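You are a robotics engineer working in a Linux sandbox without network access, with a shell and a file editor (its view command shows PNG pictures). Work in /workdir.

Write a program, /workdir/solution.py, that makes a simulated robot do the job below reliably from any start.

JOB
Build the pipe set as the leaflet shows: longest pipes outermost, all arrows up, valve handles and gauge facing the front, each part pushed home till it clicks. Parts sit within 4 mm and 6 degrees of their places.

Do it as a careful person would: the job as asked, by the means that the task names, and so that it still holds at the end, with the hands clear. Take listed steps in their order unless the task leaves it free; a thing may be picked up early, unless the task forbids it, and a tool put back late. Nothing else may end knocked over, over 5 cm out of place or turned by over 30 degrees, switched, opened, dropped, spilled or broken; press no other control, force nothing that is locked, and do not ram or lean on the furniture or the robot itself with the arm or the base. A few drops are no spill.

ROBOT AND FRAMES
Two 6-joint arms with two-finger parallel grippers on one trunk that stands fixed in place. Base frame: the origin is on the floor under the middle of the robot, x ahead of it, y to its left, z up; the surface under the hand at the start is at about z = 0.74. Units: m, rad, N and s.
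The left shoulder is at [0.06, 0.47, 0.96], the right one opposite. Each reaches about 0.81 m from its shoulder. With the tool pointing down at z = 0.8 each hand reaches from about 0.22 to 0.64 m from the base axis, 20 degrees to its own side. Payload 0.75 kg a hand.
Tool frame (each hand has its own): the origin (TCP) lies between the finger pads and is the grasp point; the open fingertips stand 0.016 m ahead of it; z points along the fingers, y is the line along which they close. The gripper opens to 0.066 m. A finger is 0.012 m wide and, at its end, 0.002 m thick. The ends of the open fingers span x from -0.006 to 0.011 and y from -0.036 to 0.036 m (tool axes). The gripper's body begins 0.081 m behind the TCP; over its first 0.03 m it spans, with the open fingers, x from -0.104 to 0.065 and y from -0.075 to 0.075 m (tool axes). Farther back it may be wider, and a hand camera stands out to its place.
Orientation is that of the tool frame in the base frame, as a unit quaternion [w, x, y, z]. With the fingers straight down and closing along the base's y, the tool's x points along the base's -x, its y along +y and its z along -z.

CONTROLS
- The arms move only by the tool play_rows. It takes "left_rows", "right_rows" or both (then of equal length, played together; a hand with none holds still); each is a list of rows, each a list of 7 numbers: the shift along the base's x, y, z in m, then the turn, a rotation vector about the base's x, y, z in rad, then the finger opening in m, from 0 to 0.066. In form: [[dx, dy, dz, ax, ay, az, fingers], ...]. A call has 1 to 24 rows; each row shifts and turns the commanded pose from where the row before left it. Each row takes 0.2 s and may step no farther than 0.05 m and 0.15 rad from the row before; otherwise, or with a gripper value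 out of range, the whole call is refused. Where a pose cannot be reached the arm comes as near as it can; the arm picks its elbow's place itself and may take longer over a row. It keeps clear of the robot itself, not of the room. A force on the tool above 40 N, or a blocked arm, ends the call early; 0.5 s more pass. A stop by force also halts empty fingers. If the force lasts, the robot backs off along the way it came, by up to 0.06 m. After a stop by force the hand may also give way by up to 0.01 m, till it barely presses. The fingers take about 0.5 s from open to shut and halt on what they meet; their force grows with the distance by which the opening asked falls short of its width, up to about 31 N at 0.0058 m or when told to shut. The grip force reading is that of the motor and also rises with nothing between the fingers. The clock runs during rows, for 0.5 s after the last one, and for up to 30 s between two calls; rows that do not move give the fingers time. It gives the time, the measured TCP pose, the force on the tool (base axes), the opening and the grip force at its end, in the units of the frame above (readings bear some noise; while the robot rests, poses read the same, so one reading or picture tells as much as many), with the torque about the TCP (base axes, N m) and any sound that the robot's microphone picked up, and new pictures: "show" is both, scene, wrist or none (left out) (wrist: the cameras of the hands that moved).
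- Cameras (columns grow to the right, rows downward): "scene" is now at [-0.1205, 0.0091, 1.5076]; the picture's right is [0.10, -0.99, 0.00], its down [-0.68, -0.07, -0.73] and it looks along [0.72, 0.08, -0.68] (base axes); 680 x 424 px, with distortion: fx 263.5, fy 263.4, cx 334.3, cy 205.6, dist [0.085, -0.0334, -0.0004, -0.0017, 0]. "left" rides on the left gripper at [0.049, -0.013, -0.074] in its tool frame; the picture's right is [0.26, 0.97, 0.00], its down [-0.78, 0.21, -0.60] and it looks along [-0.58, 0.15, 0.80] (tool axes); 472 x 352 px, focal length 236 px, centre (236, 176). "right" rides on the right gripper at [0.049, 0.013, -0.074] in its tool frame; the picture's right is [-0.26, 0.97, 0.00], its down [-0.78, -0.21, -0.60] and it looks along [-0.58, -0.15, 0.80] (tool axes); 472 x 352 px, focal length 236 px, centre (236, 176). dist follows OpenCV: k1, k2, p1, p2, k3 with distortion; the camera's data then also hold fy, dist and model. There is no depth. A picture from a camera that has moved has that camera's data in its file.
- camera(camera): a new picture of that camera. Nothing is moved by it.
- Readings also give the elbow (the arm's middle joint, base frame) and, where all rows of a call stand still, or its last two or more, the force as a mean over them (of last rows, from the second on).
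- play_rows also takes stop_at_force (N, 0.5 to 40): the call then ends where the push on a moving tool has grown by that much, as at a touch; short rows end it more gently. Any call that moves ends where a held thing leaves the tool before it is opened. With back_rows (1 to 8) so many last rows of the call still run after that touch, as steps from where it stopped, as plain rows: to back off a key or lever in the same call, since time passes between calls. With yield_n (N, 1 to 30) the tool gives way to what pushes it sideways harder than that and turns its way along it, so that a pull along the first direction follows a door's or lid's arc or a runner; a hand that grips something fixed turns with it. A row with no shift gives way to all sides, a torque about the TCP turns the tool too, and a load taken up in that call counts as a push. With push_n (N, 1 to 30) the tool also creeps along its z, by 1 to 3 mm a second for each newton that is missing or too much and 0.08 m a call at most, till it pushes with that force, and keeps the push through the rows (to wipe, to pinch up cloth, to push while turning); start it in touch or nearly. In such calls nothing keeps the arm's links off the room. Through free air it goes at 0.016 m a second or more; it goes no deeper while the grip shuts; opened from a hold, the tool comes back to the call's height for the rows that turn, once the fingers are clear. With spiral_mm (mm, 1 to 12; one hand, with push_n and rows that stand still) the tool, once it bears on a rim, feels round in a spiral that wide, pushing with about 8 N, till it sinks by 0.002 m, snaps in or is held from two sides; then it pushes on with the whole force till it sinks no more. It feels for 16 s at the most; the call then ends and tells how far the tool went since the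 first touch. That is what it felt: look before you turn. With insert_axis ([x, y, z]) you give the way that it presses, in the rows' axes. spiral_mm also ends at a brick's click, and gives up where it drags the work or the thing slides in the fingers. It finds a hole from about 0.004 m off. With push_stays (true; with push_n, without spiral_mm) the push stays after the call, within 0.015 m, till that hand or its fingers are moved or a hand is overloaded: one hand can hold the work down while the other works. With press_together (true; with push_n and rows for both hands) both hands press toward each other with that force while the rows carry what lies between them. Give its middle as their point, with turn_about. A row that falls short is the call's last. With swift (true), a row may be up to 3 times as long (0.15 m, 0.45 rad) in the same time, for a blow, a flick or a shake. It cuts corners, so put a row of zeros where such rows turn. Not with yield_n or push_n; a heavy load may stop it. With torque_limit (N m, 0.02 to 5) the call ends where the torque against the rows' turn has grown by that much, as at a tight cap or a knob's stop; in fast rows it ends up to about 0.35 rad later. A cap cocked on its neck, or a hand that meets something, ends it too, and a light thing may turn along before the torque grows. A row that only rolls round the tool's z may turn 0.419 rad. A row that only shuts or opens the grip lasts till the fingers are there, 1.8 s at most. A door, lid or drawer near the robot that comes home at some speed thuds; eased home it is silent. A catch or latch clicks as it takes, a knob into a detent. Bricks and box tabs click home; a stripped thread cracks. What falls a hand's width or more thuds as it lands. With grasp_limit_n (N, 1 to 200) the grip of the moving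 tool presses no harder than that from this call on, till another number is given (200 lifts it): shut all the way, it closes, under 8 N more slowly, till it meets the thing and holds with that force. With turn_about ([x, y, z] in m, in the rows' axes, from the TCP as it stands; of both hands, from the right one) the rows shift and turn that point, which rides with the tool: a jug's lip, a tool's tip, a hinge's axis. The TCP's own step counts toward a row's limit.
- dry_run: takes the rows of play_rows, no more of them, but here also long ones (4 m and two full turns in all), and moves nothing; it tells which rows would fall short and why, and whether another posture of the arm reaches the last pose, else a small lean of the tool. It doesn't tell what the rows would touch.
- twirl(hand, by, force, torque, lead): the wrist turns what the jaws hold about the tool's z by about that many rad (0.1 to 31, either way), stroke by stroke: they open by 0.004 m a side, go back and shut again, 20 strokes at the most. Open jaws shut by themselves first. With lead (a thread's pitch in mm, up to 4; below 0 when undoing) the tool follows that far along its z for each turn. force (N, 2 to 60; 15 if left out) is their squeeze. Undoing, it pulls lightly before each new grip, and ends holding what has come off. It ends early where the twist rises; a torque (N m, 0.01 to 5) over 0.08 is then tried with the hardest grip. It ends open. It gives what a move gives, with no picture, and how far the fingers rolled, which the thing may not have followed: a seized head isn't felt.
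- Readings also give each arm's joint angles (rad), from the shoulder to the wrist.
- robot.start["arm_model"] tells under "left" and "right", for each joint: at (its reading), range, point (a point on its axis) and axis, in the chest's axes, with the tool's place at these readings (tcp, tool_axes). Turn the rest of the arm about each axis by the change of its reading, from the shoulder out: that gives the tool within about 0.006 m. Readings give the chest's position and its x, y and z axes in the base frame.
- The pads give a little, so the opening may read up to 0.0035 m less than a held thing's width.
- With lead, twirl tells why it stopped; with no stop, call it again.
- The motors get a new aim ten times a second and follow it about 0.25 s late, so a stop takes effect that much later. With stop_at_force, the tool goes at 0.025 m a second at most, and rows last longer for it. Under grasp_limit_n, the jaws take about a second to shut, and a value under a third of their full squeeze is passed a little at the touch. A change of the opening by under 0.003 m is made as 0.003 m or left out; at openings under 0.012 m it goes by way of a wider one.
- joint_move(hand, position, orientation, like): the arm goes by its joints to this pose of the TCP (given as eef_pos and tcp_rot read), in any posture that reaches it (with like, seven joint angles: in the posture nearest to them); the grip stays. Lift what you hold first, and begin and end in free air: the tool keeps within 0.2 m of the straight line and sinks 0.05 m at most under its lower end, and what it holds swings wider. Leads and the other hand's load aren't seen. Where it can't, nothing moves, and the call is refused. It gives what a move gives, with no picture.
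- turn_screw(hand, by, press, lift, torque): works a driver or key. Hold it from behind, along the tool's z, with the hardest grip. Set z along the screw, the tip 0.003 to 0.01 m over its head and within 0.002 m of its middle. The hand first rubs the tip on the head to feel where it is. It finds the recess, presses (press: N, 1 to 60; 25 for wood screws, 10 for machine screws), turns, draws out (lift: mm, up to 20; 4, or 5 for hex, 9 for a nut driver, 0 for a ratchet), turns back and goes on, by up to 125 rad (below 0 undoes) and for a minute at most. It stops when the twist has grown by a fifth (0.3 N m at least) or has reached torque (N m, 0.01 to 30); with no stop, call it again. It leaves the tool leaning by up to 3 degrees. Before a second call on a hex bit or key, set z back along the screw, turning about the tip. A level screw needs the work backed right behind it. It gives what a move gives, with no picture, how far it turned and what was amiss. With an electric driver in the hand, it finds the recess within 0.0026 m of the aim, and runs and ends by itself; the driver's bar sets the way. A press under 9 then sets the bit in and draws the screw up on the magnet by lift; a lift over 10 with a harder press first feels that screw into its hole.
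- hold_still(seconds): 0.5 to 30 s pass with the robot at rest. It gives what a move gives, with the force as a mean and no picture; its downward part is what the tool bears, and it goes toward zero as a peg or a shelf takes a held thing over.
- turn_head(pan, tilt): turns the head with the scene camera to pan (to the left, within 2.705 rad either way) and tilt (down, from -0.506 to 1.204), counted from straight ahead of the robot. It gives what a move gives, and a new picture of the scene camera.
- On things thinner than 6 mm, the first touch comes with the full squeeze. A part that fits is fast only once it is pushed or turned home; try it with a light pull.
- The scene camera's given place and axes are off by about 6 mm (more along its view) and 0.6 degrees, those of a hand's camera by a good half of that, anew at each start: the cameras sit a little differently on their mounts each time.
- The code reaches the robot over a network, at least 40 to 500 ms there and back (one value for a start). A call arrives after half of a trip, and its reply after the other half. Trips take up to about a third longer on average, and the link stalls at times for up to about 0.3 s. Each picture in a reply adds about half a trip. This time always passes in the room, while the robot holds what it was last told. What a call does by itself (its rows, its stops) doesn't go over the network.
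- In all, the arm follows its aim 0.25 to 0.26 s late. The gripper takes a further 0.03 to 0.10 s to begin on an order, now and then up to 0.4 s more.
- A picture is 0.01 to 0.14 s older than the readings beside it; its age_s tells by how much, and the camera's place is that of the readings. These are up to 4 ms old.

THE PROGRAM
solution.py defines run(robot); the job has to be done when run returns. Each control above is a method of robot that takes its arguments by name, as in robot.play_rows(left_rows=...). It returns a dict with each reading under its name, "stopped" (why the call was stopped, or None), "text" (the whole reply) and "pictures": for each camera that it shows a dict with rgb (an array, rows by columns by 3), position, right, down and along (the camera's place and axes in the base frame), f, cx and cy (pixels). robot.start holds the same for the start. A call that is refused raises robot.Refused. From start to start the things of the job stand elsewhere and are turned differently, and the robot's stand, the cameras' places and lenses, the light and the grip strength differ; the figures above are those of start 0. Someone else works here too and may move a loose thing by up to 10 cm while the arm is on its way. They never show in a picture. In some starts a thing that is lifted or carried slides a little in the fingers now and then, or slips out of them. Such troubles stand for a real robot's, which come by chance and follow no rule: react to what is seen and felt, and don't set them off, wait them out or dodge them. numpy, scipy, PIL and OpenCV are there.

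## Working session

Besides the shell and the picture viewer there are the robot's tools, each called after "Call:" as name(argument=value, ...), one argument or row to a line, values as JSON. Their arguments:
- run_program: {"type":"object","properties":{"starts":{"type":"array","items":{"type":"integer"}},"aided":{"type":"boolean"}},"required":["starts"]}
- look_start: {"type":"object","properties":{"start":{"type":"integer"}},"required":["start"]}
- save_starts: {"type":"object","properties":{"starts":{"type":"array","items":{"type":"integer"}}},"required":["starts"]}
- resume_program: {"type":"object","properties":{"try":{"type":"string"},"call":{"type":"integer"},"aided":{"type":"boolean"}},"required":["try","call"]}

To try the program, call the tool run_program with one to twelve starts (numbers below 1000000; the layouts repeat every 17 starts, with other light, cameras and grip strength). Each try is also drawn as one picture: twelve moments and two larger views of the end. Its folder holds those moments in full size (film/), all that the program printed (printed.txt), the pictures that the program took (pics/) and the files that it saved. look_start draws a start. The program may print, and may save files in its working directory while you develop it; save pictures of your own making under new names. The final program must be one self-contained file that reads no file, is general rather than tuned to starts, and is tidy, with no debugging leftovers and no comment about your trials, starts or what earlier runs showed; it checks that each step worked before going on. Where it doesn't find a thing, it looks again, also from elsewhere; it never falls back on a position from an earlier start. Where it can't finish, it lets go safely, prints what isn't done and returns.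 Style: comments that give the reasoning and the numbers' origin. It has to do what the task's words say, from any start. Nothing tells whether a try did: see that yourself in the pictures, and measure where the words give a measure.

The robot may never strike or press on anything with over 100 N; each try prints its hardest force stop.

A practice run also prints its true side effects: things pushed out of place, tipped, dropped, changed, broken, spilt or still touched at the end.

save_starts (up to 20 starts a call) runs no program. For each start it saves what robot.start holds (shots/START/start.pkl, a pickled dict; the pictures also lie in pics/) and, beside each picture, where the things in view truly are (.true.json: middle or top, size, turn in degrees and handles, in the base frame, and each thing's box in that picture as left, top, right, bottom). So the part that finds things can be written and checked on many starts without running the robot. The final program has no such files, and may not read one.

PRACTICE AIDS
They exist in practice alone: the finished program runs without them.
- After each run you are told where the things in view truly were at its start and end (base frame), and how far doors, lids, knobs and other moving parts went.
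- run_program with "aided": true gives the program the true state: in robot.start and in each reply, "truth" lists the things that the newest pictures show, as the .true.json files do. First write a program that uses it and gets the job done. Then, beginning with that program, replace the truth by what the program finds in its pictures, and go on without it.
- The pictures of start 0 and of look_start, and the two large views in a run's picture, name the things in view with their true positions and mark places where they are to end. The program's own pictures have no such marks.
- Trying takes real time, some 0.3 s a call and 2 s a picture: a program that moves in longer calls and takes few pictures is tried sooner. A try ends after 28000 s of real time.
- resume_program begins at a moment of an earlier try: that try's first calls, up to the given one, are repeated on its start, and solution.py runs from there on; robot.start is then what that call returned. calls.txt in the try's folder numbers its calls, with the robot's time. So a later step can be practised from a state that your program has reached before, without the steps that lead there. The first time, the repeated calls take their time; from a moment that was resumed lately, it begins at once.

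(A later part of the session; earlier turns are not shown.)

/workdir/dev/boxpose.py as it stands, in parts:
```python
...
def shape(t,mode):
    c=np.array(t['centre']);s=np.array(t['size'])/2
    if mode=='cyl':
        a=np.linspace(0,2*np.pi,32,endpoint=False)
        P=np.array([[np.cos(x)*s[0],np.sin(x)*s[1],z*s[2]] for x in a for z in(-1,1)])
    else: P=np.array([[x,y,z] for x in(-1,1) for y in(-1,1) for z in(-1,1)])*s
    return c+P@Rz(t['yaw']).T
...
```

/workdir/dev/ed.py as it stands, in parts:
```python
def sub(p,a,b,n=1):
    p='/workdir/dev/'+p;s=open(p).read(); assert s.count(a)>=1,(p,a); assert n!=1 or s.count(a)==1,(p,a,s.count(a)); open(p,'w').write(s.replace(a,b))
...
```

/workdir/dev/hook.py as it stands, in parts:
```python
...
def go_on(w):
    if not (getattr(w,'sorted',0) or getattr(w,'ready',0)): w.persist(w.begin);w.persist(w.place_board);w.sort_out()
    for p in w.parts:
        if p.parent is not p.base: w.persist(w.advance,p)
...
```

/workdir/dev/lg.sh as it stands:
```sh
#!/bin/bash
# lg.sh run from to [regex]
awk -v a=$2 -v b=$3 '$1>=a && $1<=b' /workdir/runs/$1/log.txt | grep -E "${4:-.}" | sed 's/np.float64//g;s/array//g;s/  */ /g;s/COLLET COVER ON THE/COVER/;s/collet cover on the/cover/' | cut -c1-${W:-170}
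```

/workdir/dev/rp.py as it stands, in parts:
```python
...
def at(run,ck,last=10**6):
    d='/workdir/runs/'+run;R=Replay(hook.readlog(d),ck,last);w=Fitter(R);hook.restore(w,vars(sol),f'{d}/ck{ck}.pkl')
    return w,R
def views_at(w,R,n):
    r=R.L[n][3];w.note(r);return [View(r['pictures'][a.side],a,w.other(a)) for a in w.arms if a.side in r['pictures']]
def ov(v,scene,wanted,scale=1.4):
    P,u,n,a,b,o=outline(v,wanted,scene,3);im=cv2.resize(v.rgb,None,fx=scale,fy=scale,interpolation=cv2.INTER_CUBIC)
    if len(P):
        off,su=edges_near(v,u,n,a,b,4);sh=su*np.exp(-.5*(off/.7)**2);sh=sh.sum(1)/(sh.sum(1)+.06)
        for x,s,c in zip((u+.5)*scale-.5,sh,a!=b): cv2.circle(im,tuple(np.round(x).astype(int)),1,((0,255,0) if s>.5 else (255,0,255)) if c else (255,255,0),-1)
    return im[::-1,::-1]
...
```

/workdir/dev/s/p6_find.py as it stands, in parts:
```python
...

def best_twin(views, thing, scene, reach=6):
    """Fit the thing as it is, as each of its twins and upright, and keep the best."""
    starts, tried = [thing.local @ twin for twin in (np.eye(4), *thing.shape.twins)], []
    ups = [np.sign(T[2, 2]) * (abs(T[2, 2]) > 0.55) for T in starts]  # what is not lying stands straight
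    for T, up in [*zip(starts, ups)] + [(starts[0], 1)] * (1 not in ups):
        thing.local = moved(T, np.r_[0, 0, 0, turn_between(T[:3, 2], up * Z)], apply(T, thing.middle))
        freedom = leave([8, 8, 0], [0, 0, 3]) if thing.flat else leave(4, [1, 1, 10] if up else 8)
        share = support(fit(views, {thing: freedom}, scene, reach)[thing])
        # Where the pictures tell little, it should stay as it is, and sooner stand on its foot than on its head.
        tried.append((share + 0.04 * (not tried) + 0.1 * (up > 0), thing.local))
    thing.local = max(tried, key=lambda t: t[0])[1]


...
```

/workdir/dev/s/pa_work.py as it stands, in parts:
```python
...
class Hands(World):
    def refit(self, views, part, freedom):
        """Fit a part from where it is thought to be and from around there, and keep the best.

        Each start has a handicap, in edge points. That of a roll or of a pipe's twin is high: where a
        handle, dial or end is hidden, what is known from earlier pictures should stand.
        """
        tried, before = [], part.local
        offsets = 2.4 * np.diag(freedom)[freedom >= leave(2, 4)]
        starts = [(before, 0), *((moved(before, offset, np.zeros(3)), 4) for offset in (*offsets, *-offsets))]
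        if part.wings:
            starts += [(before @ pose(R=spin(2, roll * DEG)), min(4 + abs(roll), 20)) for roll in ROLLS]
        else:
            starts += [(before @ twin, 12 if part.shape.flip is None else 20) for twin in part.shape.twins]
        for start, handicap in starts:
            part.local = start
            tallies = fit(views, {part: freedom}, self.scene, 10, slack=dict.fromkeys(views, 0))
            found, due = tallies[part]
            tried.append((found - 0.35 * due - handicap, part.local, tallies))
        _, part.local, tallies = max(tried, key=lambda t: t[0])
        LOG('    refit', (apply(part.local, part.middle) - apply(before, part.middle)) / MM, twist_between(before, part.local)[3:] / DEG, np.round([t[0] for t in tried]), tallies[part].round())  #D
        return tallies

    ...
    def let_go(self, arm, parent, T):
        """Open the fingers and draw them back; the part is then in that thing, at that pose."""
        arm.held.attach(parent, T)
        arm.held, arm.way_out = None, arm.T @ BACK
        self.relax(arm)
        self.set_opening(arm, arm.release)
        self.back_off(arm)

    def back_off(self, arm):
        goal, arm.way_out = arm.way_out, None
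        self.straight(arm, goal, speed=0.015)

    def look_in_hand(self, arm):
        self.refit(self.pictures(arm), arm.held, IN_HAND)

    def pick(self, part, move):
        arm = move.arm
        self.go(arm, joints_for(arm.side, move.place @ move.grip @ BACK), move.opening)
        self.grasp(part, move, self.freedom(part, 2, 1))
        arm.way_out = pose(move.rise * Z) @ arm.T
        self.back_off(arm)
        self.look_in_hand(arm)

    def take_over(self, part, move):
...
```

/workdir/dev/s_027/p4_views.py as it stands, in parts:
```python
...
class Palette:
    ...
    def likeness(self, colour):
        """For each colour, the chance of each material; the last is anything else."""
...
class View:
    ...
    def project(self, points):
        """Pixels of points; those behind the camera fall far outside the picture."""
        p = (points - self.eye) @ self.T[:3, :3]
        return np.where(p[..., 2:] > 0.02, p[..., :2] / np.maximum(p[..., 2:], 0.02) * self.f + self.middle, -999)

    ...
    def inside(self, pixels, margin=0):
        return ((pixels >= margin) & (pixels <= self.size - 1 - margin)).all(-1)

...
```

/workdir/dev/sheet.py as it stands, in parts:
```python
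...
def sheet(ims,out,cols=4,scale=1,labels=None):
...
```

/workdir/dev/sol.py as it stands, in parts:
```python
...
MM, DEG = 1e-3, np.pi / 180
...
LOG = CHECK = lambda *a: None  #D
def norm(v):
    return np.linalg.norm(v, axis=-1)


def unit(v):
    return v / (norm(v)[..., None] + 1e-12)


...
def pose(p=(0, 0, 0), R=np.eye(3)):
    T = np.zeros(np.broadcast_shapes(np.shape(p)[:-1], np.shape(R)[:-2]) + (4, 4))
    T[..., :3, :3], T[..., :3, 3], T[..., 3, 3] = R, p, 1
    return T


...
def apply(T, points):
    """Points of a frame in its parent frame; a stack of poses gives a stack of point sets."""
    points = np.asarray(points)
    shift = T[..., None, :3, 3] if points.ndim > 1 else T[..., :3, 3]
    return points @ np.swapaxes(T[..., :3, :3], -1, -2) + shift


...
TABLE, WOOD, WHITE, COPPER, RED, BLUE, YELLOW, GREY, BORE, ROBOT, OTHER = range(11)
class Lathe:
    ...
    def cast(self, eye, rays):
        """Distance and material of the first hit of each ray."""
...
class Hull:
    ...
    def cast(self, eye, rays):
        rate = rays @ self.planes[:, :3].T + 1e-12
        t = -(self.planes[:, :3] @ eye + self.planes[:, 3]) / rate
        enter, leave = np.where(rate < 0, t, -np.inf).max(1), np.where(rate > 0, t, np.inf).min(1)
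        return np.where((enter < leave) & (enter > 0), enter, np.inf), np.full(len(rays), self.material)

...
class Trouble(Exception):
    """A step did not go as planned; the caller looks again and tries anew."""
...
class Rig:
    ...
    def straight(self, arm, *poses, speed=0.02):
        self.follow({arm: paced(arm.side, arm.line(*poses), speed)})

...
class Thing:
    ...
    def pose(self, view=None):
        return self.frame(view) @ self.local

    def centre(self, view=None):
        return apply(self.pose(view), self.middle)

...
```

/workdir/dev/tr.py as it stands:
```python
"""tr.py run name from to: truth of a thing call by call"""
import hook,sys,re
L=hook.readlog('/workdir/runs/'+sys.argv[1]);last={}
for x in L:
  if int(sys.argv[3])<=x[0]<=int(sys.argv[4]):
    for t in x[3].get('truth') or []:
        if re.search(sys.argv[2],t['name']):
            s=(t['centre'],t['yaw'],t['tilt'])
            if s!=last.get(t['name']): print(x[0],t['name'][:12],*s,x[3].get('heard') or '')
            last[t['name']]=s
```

```bash
cd /workdir/dev; python3 rp.py 029_start157 26 35,41,44 2 1.4; ls ../runs/029_start157/ck* | sed 's/.*ck//' | sort -n | head -5
```

```text
0.pkl
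25.pkl
41.pkl
44.pkl
69.pklTraceback (most recent call last):
  File "/workdir/dev/rp.py", line 28, in <module>
    calls=[int(x) for x in sys.argv[3].split(',')];w,R=at(sys.argv[1],int(sys.argv[2]),max(calls));ims={}
                                                       ~~^^^^^^^^^^^^^^^^^^^^^^^^^^^^^^^^^^^^^^^^^
  File "/workdir/dev/rp.py", line 17, in at
    d='/workdir/runs/'+run;R=Replay(hook.readlog(d),ck,last);w=Fitter(R);hook.restore(w,vars(sol),f'{d}/ck{ck}.pkl')
                                                                         ~~~~~~~~~~~~^^^^^^^^^^^^^^^^^^^^^^^^^^^^^^^
  File "/workdir/dev/hook.py", line 28, in restore
    S=pickle.load(open(name,'rb'))
                  ~~~~^^^^^^^^^^^
FileNotFoundError: [Errno 2] No such file or directory: '/workdir/runs/029_start157/ck26.pkl'
```

```bash
cd /workdir/dev; cat > /tmp/a.py <<'E'
from rp import *
w,R=at('029_start157',41);part=w.parts[0]
ims=[]
v=views_at(w,R,35)[0];ims.append(ov(v,[],[],1.4))
v=views_at(w,R,41)[0];ims.append(ov(v,w.scene,[part],1.4))
for v in views_at(w,R,44): ims.append(ov(v,w.scene,[part],1.4))
sheet(ims,'/workdir/v/a.png',2)
E
PYTHONPATH=. python3 /tmp/a.py
```

```text
Traceback (most recent call last):
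  File "/tmp/a.py", line 1, in <module>
    from rp import *
  File "/workdir/dev/rp.py", line 2, in <module>
    from ds import *
  File "/workdir/dev/ds.py", line 3, in <module>
    import pickle, numpy as np, cv2
ModuleNotFoundError: No module named 'cv2'
```

```bash
cd /workdir/dev; cp /tmp/a.py t67.py; python3 t67.py && echo ok
```

```text
ok
```

View /workdir/v/a.png

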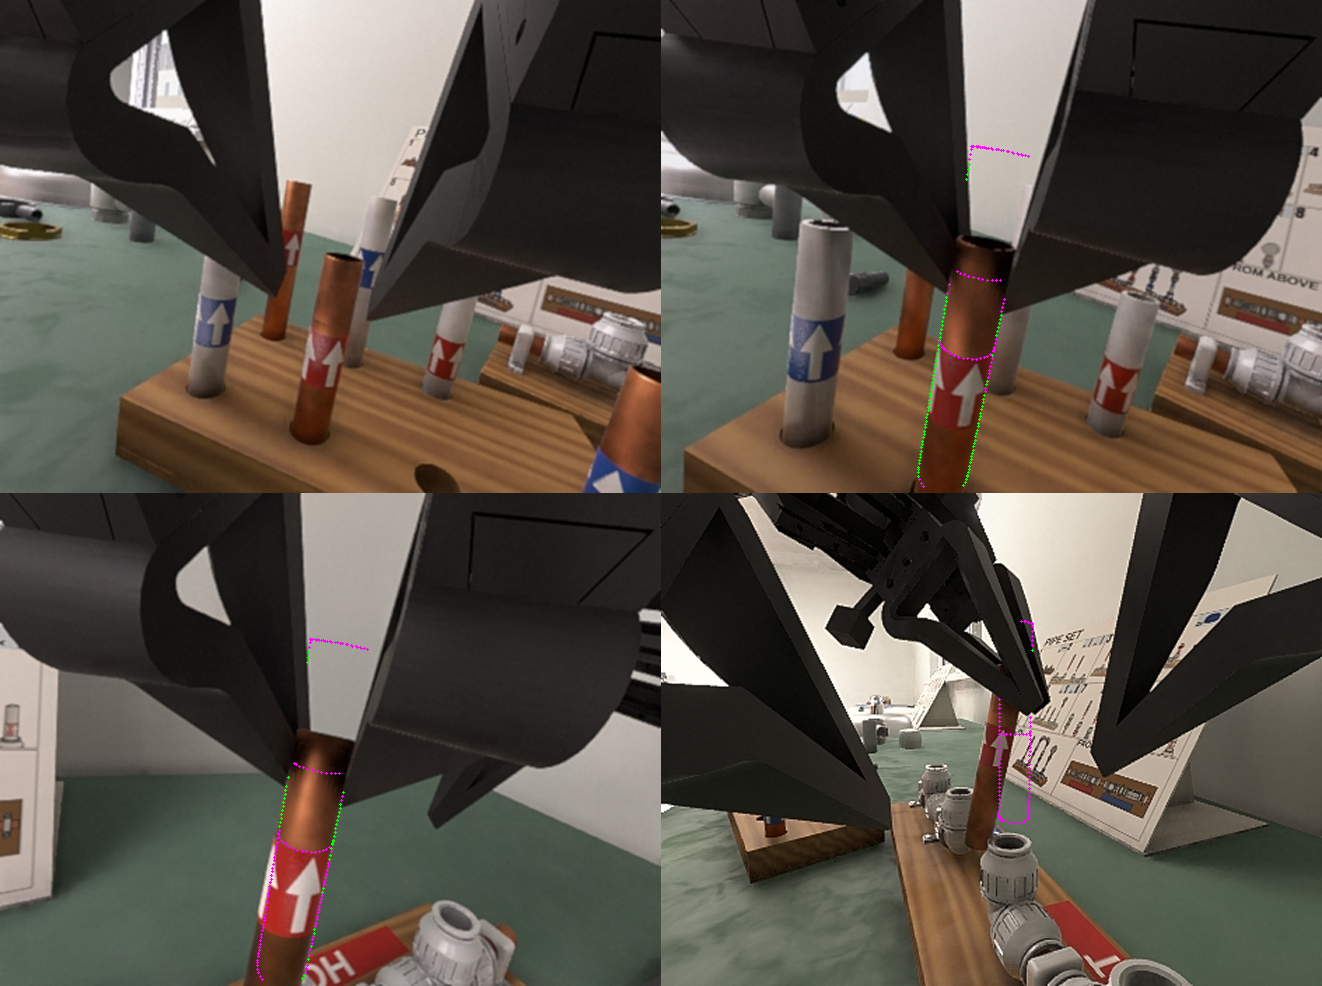

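```bash
cd /workdir/dev; W=600 ./lg.sh 029_start157 117 117 'search|found'; W=200 ./lg.sh 029_start157 272 420 'TROUBLE|^ *[0-9]+ +[0-9]+s [A-Z]|way round|search|found|brush|width|push|refit' | cut -c1-200 | head -60;  python3 tr.py 029_start157 'plastic' 60 420 | cut -c1-220 | awk '{k=$2$3$4; if (k!=l || NR%6==0) print; l=k}' | head -40
```

```text
 117 320s search 0 3 [('pipe stand', ([165., 359.])), ('blue taped copper pipe', ([ 14., 159.])), ('long copper pipe', ([ 40., 140.])), ('long plastic pipe', ([ 41., 214.])), ('red taped plastic pipe', ([ 9., 166.])), ('blue taped plastic pipe', ([ 23., 141.]))]
 117 320s found [('pipe stand', ([400.6, 211.9, 751. ])), ('blue taped copper pipe', ([402.6, 130.3, 785.7])), ('long copper pipe', ([397.3, 293.4, 801.4])), ('red taped plastic pipe', ([339.4, 266.5, 796.3])), ('blue taped plastic pipe', ([418.5, 248.1, 803.9]))]
 276 762s way round long plastic pipe 477.73 
 276 762s LONG PLASTIC PIPE pick left 0.84 pitch 30 at [ 0. 0. 62.] q [-0.8 0.5 1.7 0.7 1. -1.9]
 279 774s refit [-0.8 0.6 -0.2] [0.2 0.2 0. ] [ 6. -1. -3. -3. 0. -1. 0. -40.] [ 72. 190.]
 284 782s width 13.4 15.0 32.7
 286 785s refit [1.6 0.4 0.5] [-0. 1.5 0. ] [ 4. 2. 5. 6. -6. 1. -4. -22.] [ 99. 256.]
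 286 785s LONG PLASTIC PIPE seat left 1.83 pitch 32 at [-1.1 0.2 63.2] q [-0.5 0.7 1.3 -0.6 0.9 1.2]
 290 800s refit [ 0.7 -0.2 -1.8] [-1.2 -7.6 0.6] [16. 16. 10. 6. 3. 1. 20. 7.] [ 86. 177.]
 290 800s refit [-0.1 0. -0.1] [-0.1 -0.3 0.1] [22. 10. 12. -6. 4. 35. 7. -1.] [109. 201.]
 290 800s way round long plastic pipe 3092.46 
 298 814s push 13 [ 2.3 -2.6 13.3 -0.7 -0.8 -0.2] [-3.2 3.4 27.1]
 299 815s push 17 [ 1.7 -2. 9. -0.5 -0.8 -0. ] [ 0. 0.4 28.2]
 300 816s push 19 [ 1. -1.2 4.1 -0.2 -0.4 -0.2] [-2.3 0.7 27.9]
 301 818s push 21 [ 0.2 -0.7 0.3 0.3 -0.3 -0.1] [-1.6 -0.2 26.9]
 302 819s push 23 [-0.2 -0.7 -2.2 0.4 -0.1 -0.2] [-3.5 0.1 27.1]
 303 820s push 25 [-0.2 -0.4 -2.3 0.5 -0.2 -0.3] [ 8.9 -6. 23.1]
 304 821s push 27 [-0.4 -0.3 -2.5 0.5 -0.1 -0.3] [ 7.7 -5.3 24.2]
 305 823s push 29 [-0.4 0.5 -3.5 0.7 -0.2 -0.3] [ 5.8 -4.5 24.8]
 306 824s push 31 [-0.5 0.7 -3.9 0.8 -0.3 -0.4] [ 2.6 -3.9 26.2]
 307 825s push 34 [-0.7 1.5 -8.2 1.1 -0.1 -0.7] [-5.1 0.2 26.2]
 307 825s TROUBLE the long plastic pipe did not click
 315 841s search 0 3 []
 315 841s found []
 315 841s LONG PLASTIC PIPE seat left 2.6 pitch 32 at [-1.1 -0.1 64.2] q [-0.5 0.7 1.3 -0.6 0.9 1.2]
 319 857s refit [-2.9 0.5 -1.3] [ 0.2 -4.7 -0.1] [ 0. -0. 6. -10. 7. 3. 7. -19.] [ 76. 185.]
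 319 857s refit [-2.5 0. -4.3] [-0. 0.2 0. ] [ 12. 8. 10. -32. 18. 15. -11. -17.] [116. 270.]
 319 857s way round long plastic pipe -4914.54 FLIPPED
 319 857s TROUBLE the long plastic pipe is held another way than planned
 327 874s search 0 3 []
 327 874s found []
 327 874s LONG PLASTIC PIPE set_down left 1.09 pitch 51 at [-0.4 -0.2 60.9] q [ 0.1 0.6 2.1 -1.5 0.9 2.1]
 330 884s refit [-1.4 0.4 0. ] [ 0.6 1.9 -0.3] [34. 18. 30. 37. 27. 30. 35. 9.] [117. 216.]
 343 915s TROUBLE the long plastic pipe is not where it was
 352 940s search 0 3 [('long plastic pipe', ([ 9., 349.])), ('blue taped plastic pipe', ([47., 95.]))]
 352 940s way round long plastic pipe 1191.48 
 352 940s way round blue taped plastic pipe 1479.87 
 352 940s found [('long plastic pipe', ([417.5, 249.8, 801.5])), ('blue taped plastic pipe', ([414. , 359.1, 744.7]))]
 358 957s way round long plastic pipe 9637.67 
 358 957s LONG PLASTIC PIPE pick left 0.99 pitch 30 at [ 0. 0. 62.] q [-0.3 0.6 1.7 -0.6 1.1 2.2]
 362 974s refit [-0.6 -3. -3. ] [ 0.3 -0.5 -0. ] [75. 59. 58. 56. 55. 67. 71. 32.] [131. 160.]
 365 979s width 13.4 15.0 33.3
 367 982s refit [-0.1 0.7 -1.5] [-0.2 1.6 0.1] [106. 57. 66. 43. 90. 104. 103. 46.] [191. 243.]
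 367 982s LONG PLASTIC PIPE seat left 1.91 pitch 32 at [-0.7 0.5 60.7] q [-0.5 0.7 1.3 -0.6 0.8 1.2]
 370 994s refit [0.7 0.1 1.3] [ 0.4 -0.1 -0.2] [87. 74. 71. 56. 45. 56. 82. 49.] [157. 201.]
 370 994s refit [ 0. 0. -0.] [-0. -0. 0.] [90. 57. 79. 54. 56. 81. 73. 43.] [191. 289.]
 370 994s way round long plastic pipe 26441.62 
 382 1014s push 13 [ 0.3 -0.6 -1.4 0.2 -0.1 -0. ] [-4.6 1.4 14.4]
 395 1048s COVER RED TAPED COPPER PIPE pick right 3.3 pitch 30 at [ 1.2 -3.3 14.1] q [ 0.3 0.4 2.3 0.7 0.8 -2.5]
 397 1053s refit [-0.5 -0.9 0.6] [0.1 0. 0. ] [28. 11. 20. 26. 7. 6.] [ 74. 130.]
 402 1061s width 27.9 29.0 32.8
 404 1063s refit [-0.7 0.5 -0.1] [ 1.1 -0.8 -0.6] [57. 15. 51. 48. 49. 50. 49. 4.] [111. 156.]
 404 1063s COVER RED TAPED COPPER PIPE seat right 1.63 pitch 29 at [-1. 3.9 13.7] q [ 0.8 1. 0.8 -0.4 0.9 0.8]
 408 1077s refit [ 0.4 0. -0.3] [-0.7 0.1 0.4] [77. 47. 72. 73. 23. 72. 72. -8.] [132. 156.]
 408 1077s refit [-0. -0. 0.] [-0. -0. 0.] [94. 1. 85. 87. 77. 86. 86. 18.] [160. 190.]
 418 1095s push 13 [-1.4 -0.9 -1.3 0.3 -0. -0. ] [10.4 11.2 9.7]
 419 1096s push 17 [-0.7 -0.8 -2.1 0.3 0.3 0.1] [-7.6 -7.6 20.1]
60 long plastic [0.421, 0.242, 0.804] -66.0 0 
60 red taped pl [0.441, 0.196, 0.786] -66.0 0 
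60 blue taped p [0.342, 0.262, 0.792] -66.0 0 
161 red taped pl [0.441, 0.197, 0.786] -66.0 0 
162 long plastic [0.421, 0.243, 0.804] -66.0 0 
162 blue taped p [0.342, 0.263, 0.792] -66.0 0 
284 red taped pl [0.442, 0.196, 0.786] -66.0 0 
289 red taped pl [0.544, 0.133, 0.856] 180.0 1 
296 red taped pl [0.545, 0.134, 0.829] -180.0 2 
306 red taped pl [0.544, 0.136, 0.829] -180.0 2 
317 red taped pl [0.541, 0.135, 0.876] -180.0 3 
326 red taped pl [0.329, 0.369, 1.022] -128.0 14 
333 red taped pl [0.475, 0.352, 0.778] -151.0 32 
365 long plastic [0.42, 0.243, 0.804] -66.0 0 
366 long plastic [0.419, 0.242, 0.836] -66.0 0 
366 blue taped p [0.342, 0.262, 0.792] -66.0 0 
367 long plastic [0.419, 0.242, 0.837] -67.0 0 
368 long plastic [0.542, 0.139, 0.887] -21.0 2 
371 long plastic [0.544, 0.135, 0.88] -21.0 2 
373 long plastic [0.542, 0.136, 0.878] -21.0 1 
374 long plastic [0.542, 0.135, 0.878] -21.0 1 
377 long plastic [0.544, 0.134, 0.881] -21.0 1 
379 long plastic [0.543, 0.135, 0.867] -21.0 0 
381 long plastic [0.543, 0.136, 0.848] -21.0 0 
```

```bash
cd /workdir/dev; ls ../runs/029_start157/ck* | sed 's/.*ck//' | sort -n | head -12 | tr '\n' ' '; V=1 python3 rp.py 029_start157 109 117 3 1.0 2>&1 | cut -c1-250 | head -30
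```

```text
0.pkl 25.pkl 41.pkl 44.pkl 69.pkl 84.pkl 101.pkl 109.pkl 163.pkl 177.pkl 193.pkl 206.pkl 117     search 0 3 [('pipe stand', array([165., 359.])), ('blue taped copper pipe', array([ 14., 159.])), ('long copper pipe', array([ 40., 140.])), ('long plastic pipe', array([ 41., 214.])), ('red taped plastic pipe', array([  9., 166.])), ('blue t
117       way round long copper pipe 4463.47 
117       way round blue taped copper pipe [15.1  4.8] 
117       reject blue taped plastic pipe [339.8 266.1 790.9] 0.25 0.45 6.01
117       way round blue taped plastic pipe 901.82 
117       reject long plastic pipe [339.8 266.1 779.1] 0.12 0.45 -17.78
117       reject long plastic pipe [339.3 266.4 778.9] 0.13 0.46 -17.98
117       way round red taped plastic pipe [16.   6.2] 
117       found [('pipe stand', array([400.6, 211.9, 751. ])), ('blue taped copper pipe', array([402.6, 130.3, 785.7])), ('long copper pipe', array([397.3, 293.4, 801.4])), ('red taped plastic pipe', array([339.4, 266.5, 796.3])), ('blue taped plasti
```

```bash
cd /workdir/dev; cat > t67.py <<'E'
from rp import *
w,R=at('029_start157',109,117)
f0=sol.find;ims=[]
def f1(views,table,scene,missing):
    f0(views,table,scene,missing)
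    for v in views:
        im=ov(v,w.scene,[t for t in missing if t.local is not None],2.2);ims.append(im);print(v.shift*1e3)
sol.find=f1
try: hook.go_on(w)
except (Done,Trouble): pass
sheet([i[60:700,100:940] for i in ims],'/workdir/v/a.png',2)
E
python3 t67.py
```

```text
[-2.022  0.054  0.575 -0.531  3.829  4.501]
[-0.837  0.598  0.475  2.458  3.04   0.496]
[-0.521  0.158  1.81   1.462  4.738  6.874]
```

View /workdir/v/a.png

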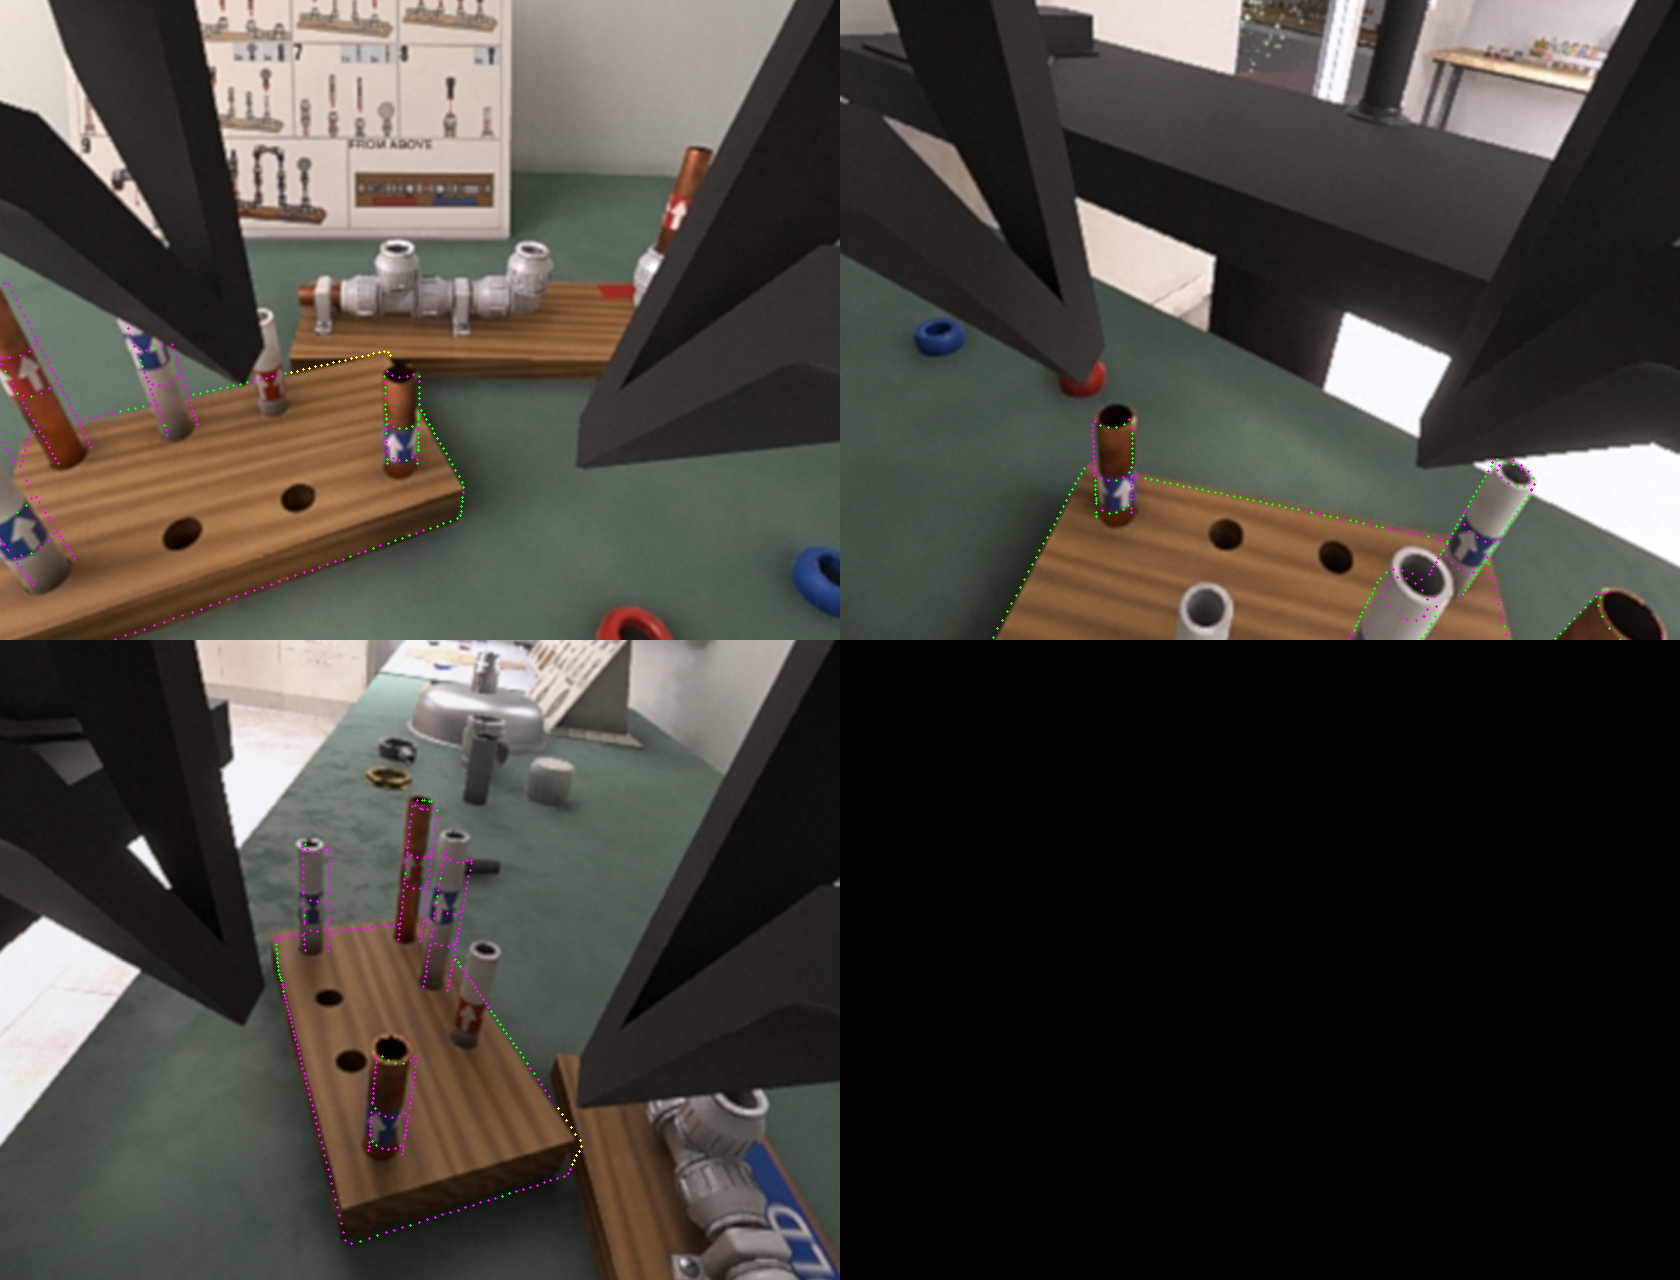

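```bash
cd /workdir/dev; W=170 ./lg.sh 029_start157 640 1160 'TROUBLE|^ *[0-9]+ +[0-9]+s [A-Z]|way round|search|found|brush' | grep -v "VALVE\|GAUGE\|valve\|gauge\|found \[\]" | cut -c1-170 | head -50;  python3 tr.py 029_start157 'taped plastic' 334 1100 | cut -c1-220 | awk '{k=$2$3$4; if (k!=l || NR%8==0) print; l=k}' | head -30
```

```text
 654 1656s TEST LINK ASIDE pick right 4.5 pitch 0 at [-45. 7. 12.] q [ 0.1 0.2 2.5 -0. 0.5 -0.5]
 661 1670s TEST LINK ASIDE set_down right 0.6 pitch -1 at [-45.1 8.3 10.1] q [0.8 0.6 1.7 0. 0.8 1.6]
 757 1899s way round red taped plastic pipe [14.5 2.7] 
 757 1899s RED TAPED PLASTIC PIPE pick left 1.94 pitch 44 at [-4.4 -2.4 41.9] q [-1.1 0.4 2.2 1. 1. -2.5]
 766 1917s RED TAPED PLASTIC PIPE seat left 0.76 pitch 48 at [ 4.8 3.9 42.8] q [-0.7 0.8 0.8 -0.3 0.7 0.4]
 770 1931s way round red taped plastic pipe [16.8 6.1] 
 786 1955s TROUBLE the red taped plastic pipe did not click
 795 1980s search 0 3 []
 795 1980s RED TAPED PLASTIC PIPE seat left 2.31 pitch 49 at [ 2. 4.9 44.1] q [-0.9 0.8 0.9 0.5 0.7 -0.6]
 800 1997s way round red taped plastic pipe [17.9 6.2] 
 815 2024s TROUBLE the red taped plastic pipe did not click
 826 2058s search 0 3 [('board', ([ 217., 1596.]))]
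 833 2089s search 1 5 [('board', ([ 473., 2804.]))]
 837 2113s search 2 7 [('board', ([ 570., 3387.]))]
 842 2144s search 3 9 [('board', ([ 647., 3688.]))]
 842 2144s search 4 9 [('board', ([ 792., 3740.]))]
 847 2190s search 5 11 [('board', ([1554., 3882.]))]
 847 2190s RED TAPED PLASTIC PIPE set_down left 1.08 pitch 55 at [-6.5 -0.6 35. ] q [-1.1 0.8 1.6 1.5 0.8 -2.2]
 861 2252s TROUBLE the red taped plastic pipe is not where it was
 868 2271s search 0 3 []
 872 2283s way round red taped plastic pipe [18.4 5.6] 
 872 2283s RED TAPED PLASTIC PIPE pick left 2.12 pitch 45 at [ 0. 0. 48.] q [-1. 0.8 1.5 1.1 0.8 -1.9]
 882 2302s RED TAPED PLASTIC PIPE seat left 2.02 pitch 47 at [-0.5 0. 46.5] q [-0.9 0.8 0.9 0.5 0.8 -0.7]
 885 2312s way round red taped plastic pipe [17.4 5.4] 
 905 2345s TROUBLE the red taped plastic pipe did not click
 914 2373s search 0 3 []
 914 2373s RED TAPED PLASTIC PIPE seat left 1.87 pitch 45 at [-0.1 1. 49. ] q [-0.9 0.8 0.9 0.5 0.8 -0.7]
 919 2393s way round red taped plastic pipe [21.2 5.2] 
 933 2417s TROUBLE the red taped plastic pipe did not click
 943 2449s search 0 3 []
 943 2449s RED TAPED PLASTIC PIPE set_down left 0.36 pitch 46 at [ 0.1 -0.9 48.2] q [-0.5 0.6 1.9 1. 1. -2.4]
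 959 2484s TROUBLE the red taped plastic pipe is not where it was
 966 2501s search 0 3 [('red taped plastic pipe', ([ 4., 268.])), ('blanking plug', ([ 37., 136.]))]
 966 2501s way round red taped plastic pipe [7.6 4.1] 
 966 2501s found [('red taped plastic pipe', ([413.3, 364.6, 744.6])), ('blanking plug', ([447.2, 464.9, 746.4]))]
 971 2514s way round red taped plastic pipe [9.6 4.8] 
 971 2514s brush 2.0
 971 2514s RED TAPED PLASTIC PIPE pick left 3.78 pitch 39 at [ 1.5 6.8 53.7] q [ 0.1 0.5 2.2 -1.2 0.7 2.5]
 981 2535s RED TAPED PLASTIC PIPE seat left 1.33 pitch -50 at [ 2.2 7.5 53.4] q [-1. 0.8 0.8 0.8 0.9 2.1]
 985 2549s way round red taped plastic pipe [19.7 5.5] 
1007 2590s TROUBLE the blue taped plastic pipe is not where it was
1015 2612s search 0 3 [('blue taped plastic pipe', ([ 3., 294.]))]
1015 2612s way round blue taped plastic pipe 957.18 
1015 2612s found [('blue taped plastic pipe', ([624.5, 406.9, 745.4]))]
1020 2625s way round blue taped plastic pipe 10012.42 
1020 2625s BLUE TAPED PLASTIC PIPE pick left 5.46 pitch -16 at [ 0.5 6.7 83.8] q [ 0.1 1. 1.1 -0.4 1. -1.1]
1026 2639s TROUBLE the fingers were stopped short of the blue taped plastic pipe
1035 2662s search 0 3 []
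1040 2675s way round blue taped plastic pipe 18263.29 
1040 2675s BLUE TAPED PLASTIC PIPE pick left 7.71 pitch 24 at [ 0.3 6.1 34.5] q [-0.3 0.9 1.2 0.5 0.9 -1.9]
334 red taped pl [0.476, 0.352, 0.778] -151.0 32 
334 blue taped p [0.342, 0.263, 0.792] -66.0 0 
335 red taped pl [0.427, 0.359, 0.747] -171.0 90 
366 blue taped p [0.342, 0.262, 0.792] -66.0 0 
767 blue taped p [0.464, 0.07, 1.054] -121.0 10 
782 blue taped p [0.553, -0.047, 0.951] -160.0 1 
797 blue taped p [0.472, 0.049, 1.174] -130.0 4 
811 blue taped p [0.55, -0.044, 0.951] -131.0 0 
820 blue taped p [0.332, 0.365, 1.035] -126.0 31 
854 blue taped p [0.455, 0.062, 0.787] -105.0 0 
890 blue taped p [0.537, -0.03, 0.982] -129.0 3 
904 blue taped p [0.538, -0.03, 0.951] -128.0 0 
917 blue taped p [0.538, -0.029, 0.993] -128.0 1 
927 blue taped p [0.538, -0.031, 0.951] -127.0 0 
946 blue taped p [0.473, 0.382, 0.825] -39.0 0 
979 red taped pl [0.417, 0.357, 0.748] -171.0 89 
980 red taped pl [0.418, 0.359, 0.779] -171.0 89 
994 red taped pl [0.537, -0.031, 0.963] 63.0 1 
1049 blue taped p [0.63, 0.396, 0.748] -13.0 90 
1055 blue taped p [0.345, -0.042, 0.959] -63.0 101 
1076 blue taped p [0.537, 0.059, 0.967] 136.0 1 
```

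```bash
cd /workdir/dev; cp -r s s_029; cat > /tmp/e1.py <<'E'
from ed import *
sub('s/pa_work.py','''        for start, handicap in starts:
''','''        if part.parent in self.arms and not part.front:  # nothing stops a round part from sliding a long way
            starts += [(before @ pose(slide * MM * Z), 12) for slide in (-32, -22, -12, 12, 22, 32)]
        for start, handicap in starts:
''')
sub('s/pa_work.py','''        arm.way_out = pose(move.rise * Z) @ arm.T
        self.back_off(arm)
        self.look_in_hand(arm)
''','''        height = part.centre()[2]
        arm.way_out = pose(move.rise * Z) @ arm.T
        self.back_off(arm)
        self.look_in_hand(arm)
        risen = part.centre()[2] - height
        LOG('      risen', (risen - move.rise) / MM)  #D
        if risen < move.rise - 12 * MM:  # it may still be in its hole, and would drag the holder along
            self.straight(arm, pose(-risen * Z) @ arm.T, speed=0.005)
            self.let_go(arm, self.table, move.place)
            raise Trouble("the %s has slid in the fingers" % part.name)
''')
sub('s/p6_find.py','''def best_twin(views''','''def lacks_colour(views, thing, scene):
    """Whether a pipe's tape or a cover is in sight but not in its colour. Then it is some other part that is there."""
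    if thing.front or thing.key not in (RED, BLUE):
        return False
    hits = []
    for view in views:
        points = apply(thing.pose(view), thing.shape.points[thing.shape.materials == thing.key])
        near = cast(view.eye, unit(points - view.eye), [(t.shape.solids, t.pose(view)) for t in scene] + view.robot)[0]
        pixels = view.project(points[near > norm(points - view.eye) - MM]).round().astype(int)
        column, row = pixels[view.inside(pixels)].T
        hits += list(view.arm.palette.likeness(view.rgb[row, column].astype(np.float32)).argmax(-1) == thing.key)
    LOG('      colour', thing.name, sum(hits), len(hits), sum(hits) / (len(hits) + 1e-9))  #D
    return sum(hits) + 5 < 0.2 * len(hits)


def best_twin(views''')
E
PYTHONPATH=.:$PYTHONPATH python3 /tmp/e1.py; python3 build.py; cat s/p4_views.py | sed -n 1,125p
```

```text
2595 lines
# ----------------------------------------------------------------------------------------------
# Pictures of the hand cameras, and the calibration of both arms from them.
# ----------------------------------------------------------------------------------------------

TABLE_Z = 0.74
LINK = [rod((0, 0, -20), (0, 0, 320), 30, ROBOT)]
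# How far off the joint readings, then the camera's place and axes on the hand, are expected to be.
ARM_ERRORS = np.r_[np.array([2, 1, 1, 5, 2, 2]) * DEG, np.array([4, 2, 4]) * MM, [0.005] * 3]


# The looks of each material, from pictures in various light: log red / green, log blue / green and
# log brightness; then their spread in saturation, hue and brightness.
LOOKS = np.array([(0, 0, 0, 0.035, 0.028, 0.3), (0.25, -0.335, 4.55, 0.055, 0.028, 0.3),
                  (-0.005, 0.02, 5.05, 0.028, 0.024, 0.3), (0.49, -0.42, 4.25, 0.14, 0.06, 0.38),
                  (0.9, -0.045, 4.45, 0.2, 0.05, 0.3), (-0.31, 0.52, 4.5, 0.15, 0.06, 0.3),
                  (0.19, -0.76, 4.4, 0.17, 0.06, 0.45), (-0.04, 0.055, 4.5, 0.025, 0.022, 0.25),
                  (0, 0, 3.0, 0.25, 0.25, 0.35), (0, 0, 3.75, 0.03, 0.03, 0.22)])


class Palette:
    """Tells materials by their colour in one camera.

    The fingers are a neutral black and always in view, so they show the cast of the light. The
    table's colour is whatever most of the table shows.
    """

    def __init__(self):
        self.fingers, self.tables = [], []

    def features(self, colour):
        colour = colour * (32 / np.mean(self.fingers, 0)).astype(np.float32)
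        red, green, blue = np.moveaxis(np.log(colour + 12), -1, 0)
        return np.stack([red - green, blue - green, np.log(colour.mean(-1) + 12)], -1)

    def learn(self, view):
        colour, rays = view.blocks(8).reshape(-1, 3), view.rays(view.grid(8).reshape(-1, 2))
        which = cast(view.eye, rays, view.robot)[2]
        fingers = colour[(which == 0) | (which == 1)]
        self.fingers.append(fingers[fingers.sum(1) <= np.median(fingers.sum(1))].mean(0))
        spot = view.eye + rays * (TABLE_Z - view.eye[2]) / np.minimum(rays[:, 2:], -1e-3)
        self.tables.append(colour[(which < 0) & (abs(spot[:, 0] - 0.42) < 0.15) & (abs(spot[:, 1]) < 0.55)])
        table = self.features(np.vstack(self.tables[:12]))
        for _ in range(3):
            off = norm(table[:, :2] - np.median(table[:, :2], 0))
            table = table[off <= np.quantile(off, 0.65)]
        self.looks = LOOKS.astype(np.float32)
        self.looks[TABLE, :3] = np.median(table, 0)

    def likeness(self, colour):
        """For each colour, the chance of each material; the last is anything else."""
        a, b, light = np.moveaxis(self.features(colour)[..., None, :] - self.looks[:, :3], -1, 0)
        hue, spreads = np.arctan2(self.looks[:, 1], self.looks[:, 0]), self.looks[:, 3:].T
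        far = (((a * np.cos(hue) + b * np.sin(hue)) / spreads[0]) ** 2
               + ((b * np.cos(hue) - a * np.sin(hue)) / spreads[1]) ** 2 + (light / spreads[2]) ** 2)
        chance = np.insert((1 + far / 7) ** -5 / spreads.prod(0), OTHER, 4, -1)  # a bell with long tails
        return chance / chance.sum(-1, keepdims=True)


def robot_solids(side, q, width):
    """An arm as (solids, pose) pairs, for casting rays."""
    joints, _, T = chain(side, q)
    links = [(LINK, pose(joints[k], along(joints[k + 1] - joints[k]))) for k in (1, 2)]
    return [(FINGERS[0], T @ pose(-Y * width / 2)), (FINGERS[1], T @ pose(Y * width / 2)), (HAND_SOLIDS, T), *links]


class View:
    """A picture, with how both arms stood when it was taken."""

    def __init__(self, picture, arm, other):
        self.rgb, self.f = picture["rgb"], picture["f"]
        self.size = np.array(self.rgb.shape[1::-1])
        self.middle = np.array([picture["cx"], picture["cy"]]) - 0.5  # pixel centres at whole numbers
        self.arm, self.stood = arm, {a: (a.reading, a.width) for a in (arm, other)}
        self.shift = np.zeros(6)  # what its own hand is off by beyond that, about the camera
        self.place()
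        arm.palette.learn(self)

    def place(self):
        """Work out the poses of the camera and the arms from their errors as they are known now."""
        q = {arm: reading + arm.errors[:6] for arm, (reading, _) in self.stood.items()}
        self.tools = {arm: tool_pose(arm.side, q[arm]) for arm in q}
        off = moved(np.eye(4), self.shift, apply(self.tools[self.arm], self.arm.camera()[:3, 3]))
        self.robot = [(solids, off @ T if arm is self.arm else T)
                      for arm in q for solids, T in robot_solids(arm.side, q[arm], self.stood[arm][1])]
        tool = self.tools[self.arm] = off @ self.tools[self.arm]
        self.T = tool @ self.arm.camera()  # finer than the picture's own data, which are rounded to 1 mm
        # How the camera shifts and turns with each of its arm's errors.
        self.response = np.hstack([jacobian(self.arm.side, q[self.arm], self.eye), np.kron(np.eye(2), tool[:3, :3])])

    @property
    def eye(self):
        return self.T[:3, 3]

    def project(self, points):
        """Pixels of points; those behind the camera fall far outside the picture."""
        p = (points - self.eye) @ self.T[:3, :3]
        return np.where(p[..., 2:] > 0.02, p[..., :2] / np.maximum(p[..., 2:], 0.02) * self.f + self.middle, -999)

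    def rays(self, pixels):
        return unit(np.insert((pixels - self.middle) / self.f, 2, 1, -1)) @ self.T[:3, :3].T

    def inside(self, pixels, margin=0):
        return ((pixels >= margin) & (pixels <= self.size - 1 - margin)).all(-1)

    def grid(self, step):
        """The middles of square blocks of that many pixels, by row and column."""
        return np.stack(np.meshgrid(*(np.arange(n // step) for n in self.size)), -1) * step + (step - 1) / 2

    def blocks(self, step):
        """The mean colour of those blocks."""
        return cv2.resize(self.rgb, tuple(self.size // step), interpolation=cv2.INTER_AREA).astype(np.float32)

    def robot_mask(self):
        """The pixels that show the robot, with a margin."""
        pixels = self.grid(4)
        hit = cast(self.eye, self.rays(pixels.reshape(-1, 2)), self.robot)[2] >= 0
        wide = cv2.dilate(hit.reshape(pixels.shape[:2]).astype(np.uint8), np.ones((3, 3)))
        return cv2.resize(wide, tuple(self.size), interpolation=cv2.INTER_NEAREST) > 0


def matched_rays(views):
    """Rows: the numbers of two views, and the rays (camera axes) in which both see one feature."""
    sift, features, rows = cv2.SIFT_create(contrastThreshold=0.02, enable_precise_upscale=True), [], []
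    for view in views:
        grey = cv2.cvtColor(view.rgb, cv2.COLOR_RGB2GRAY)
```

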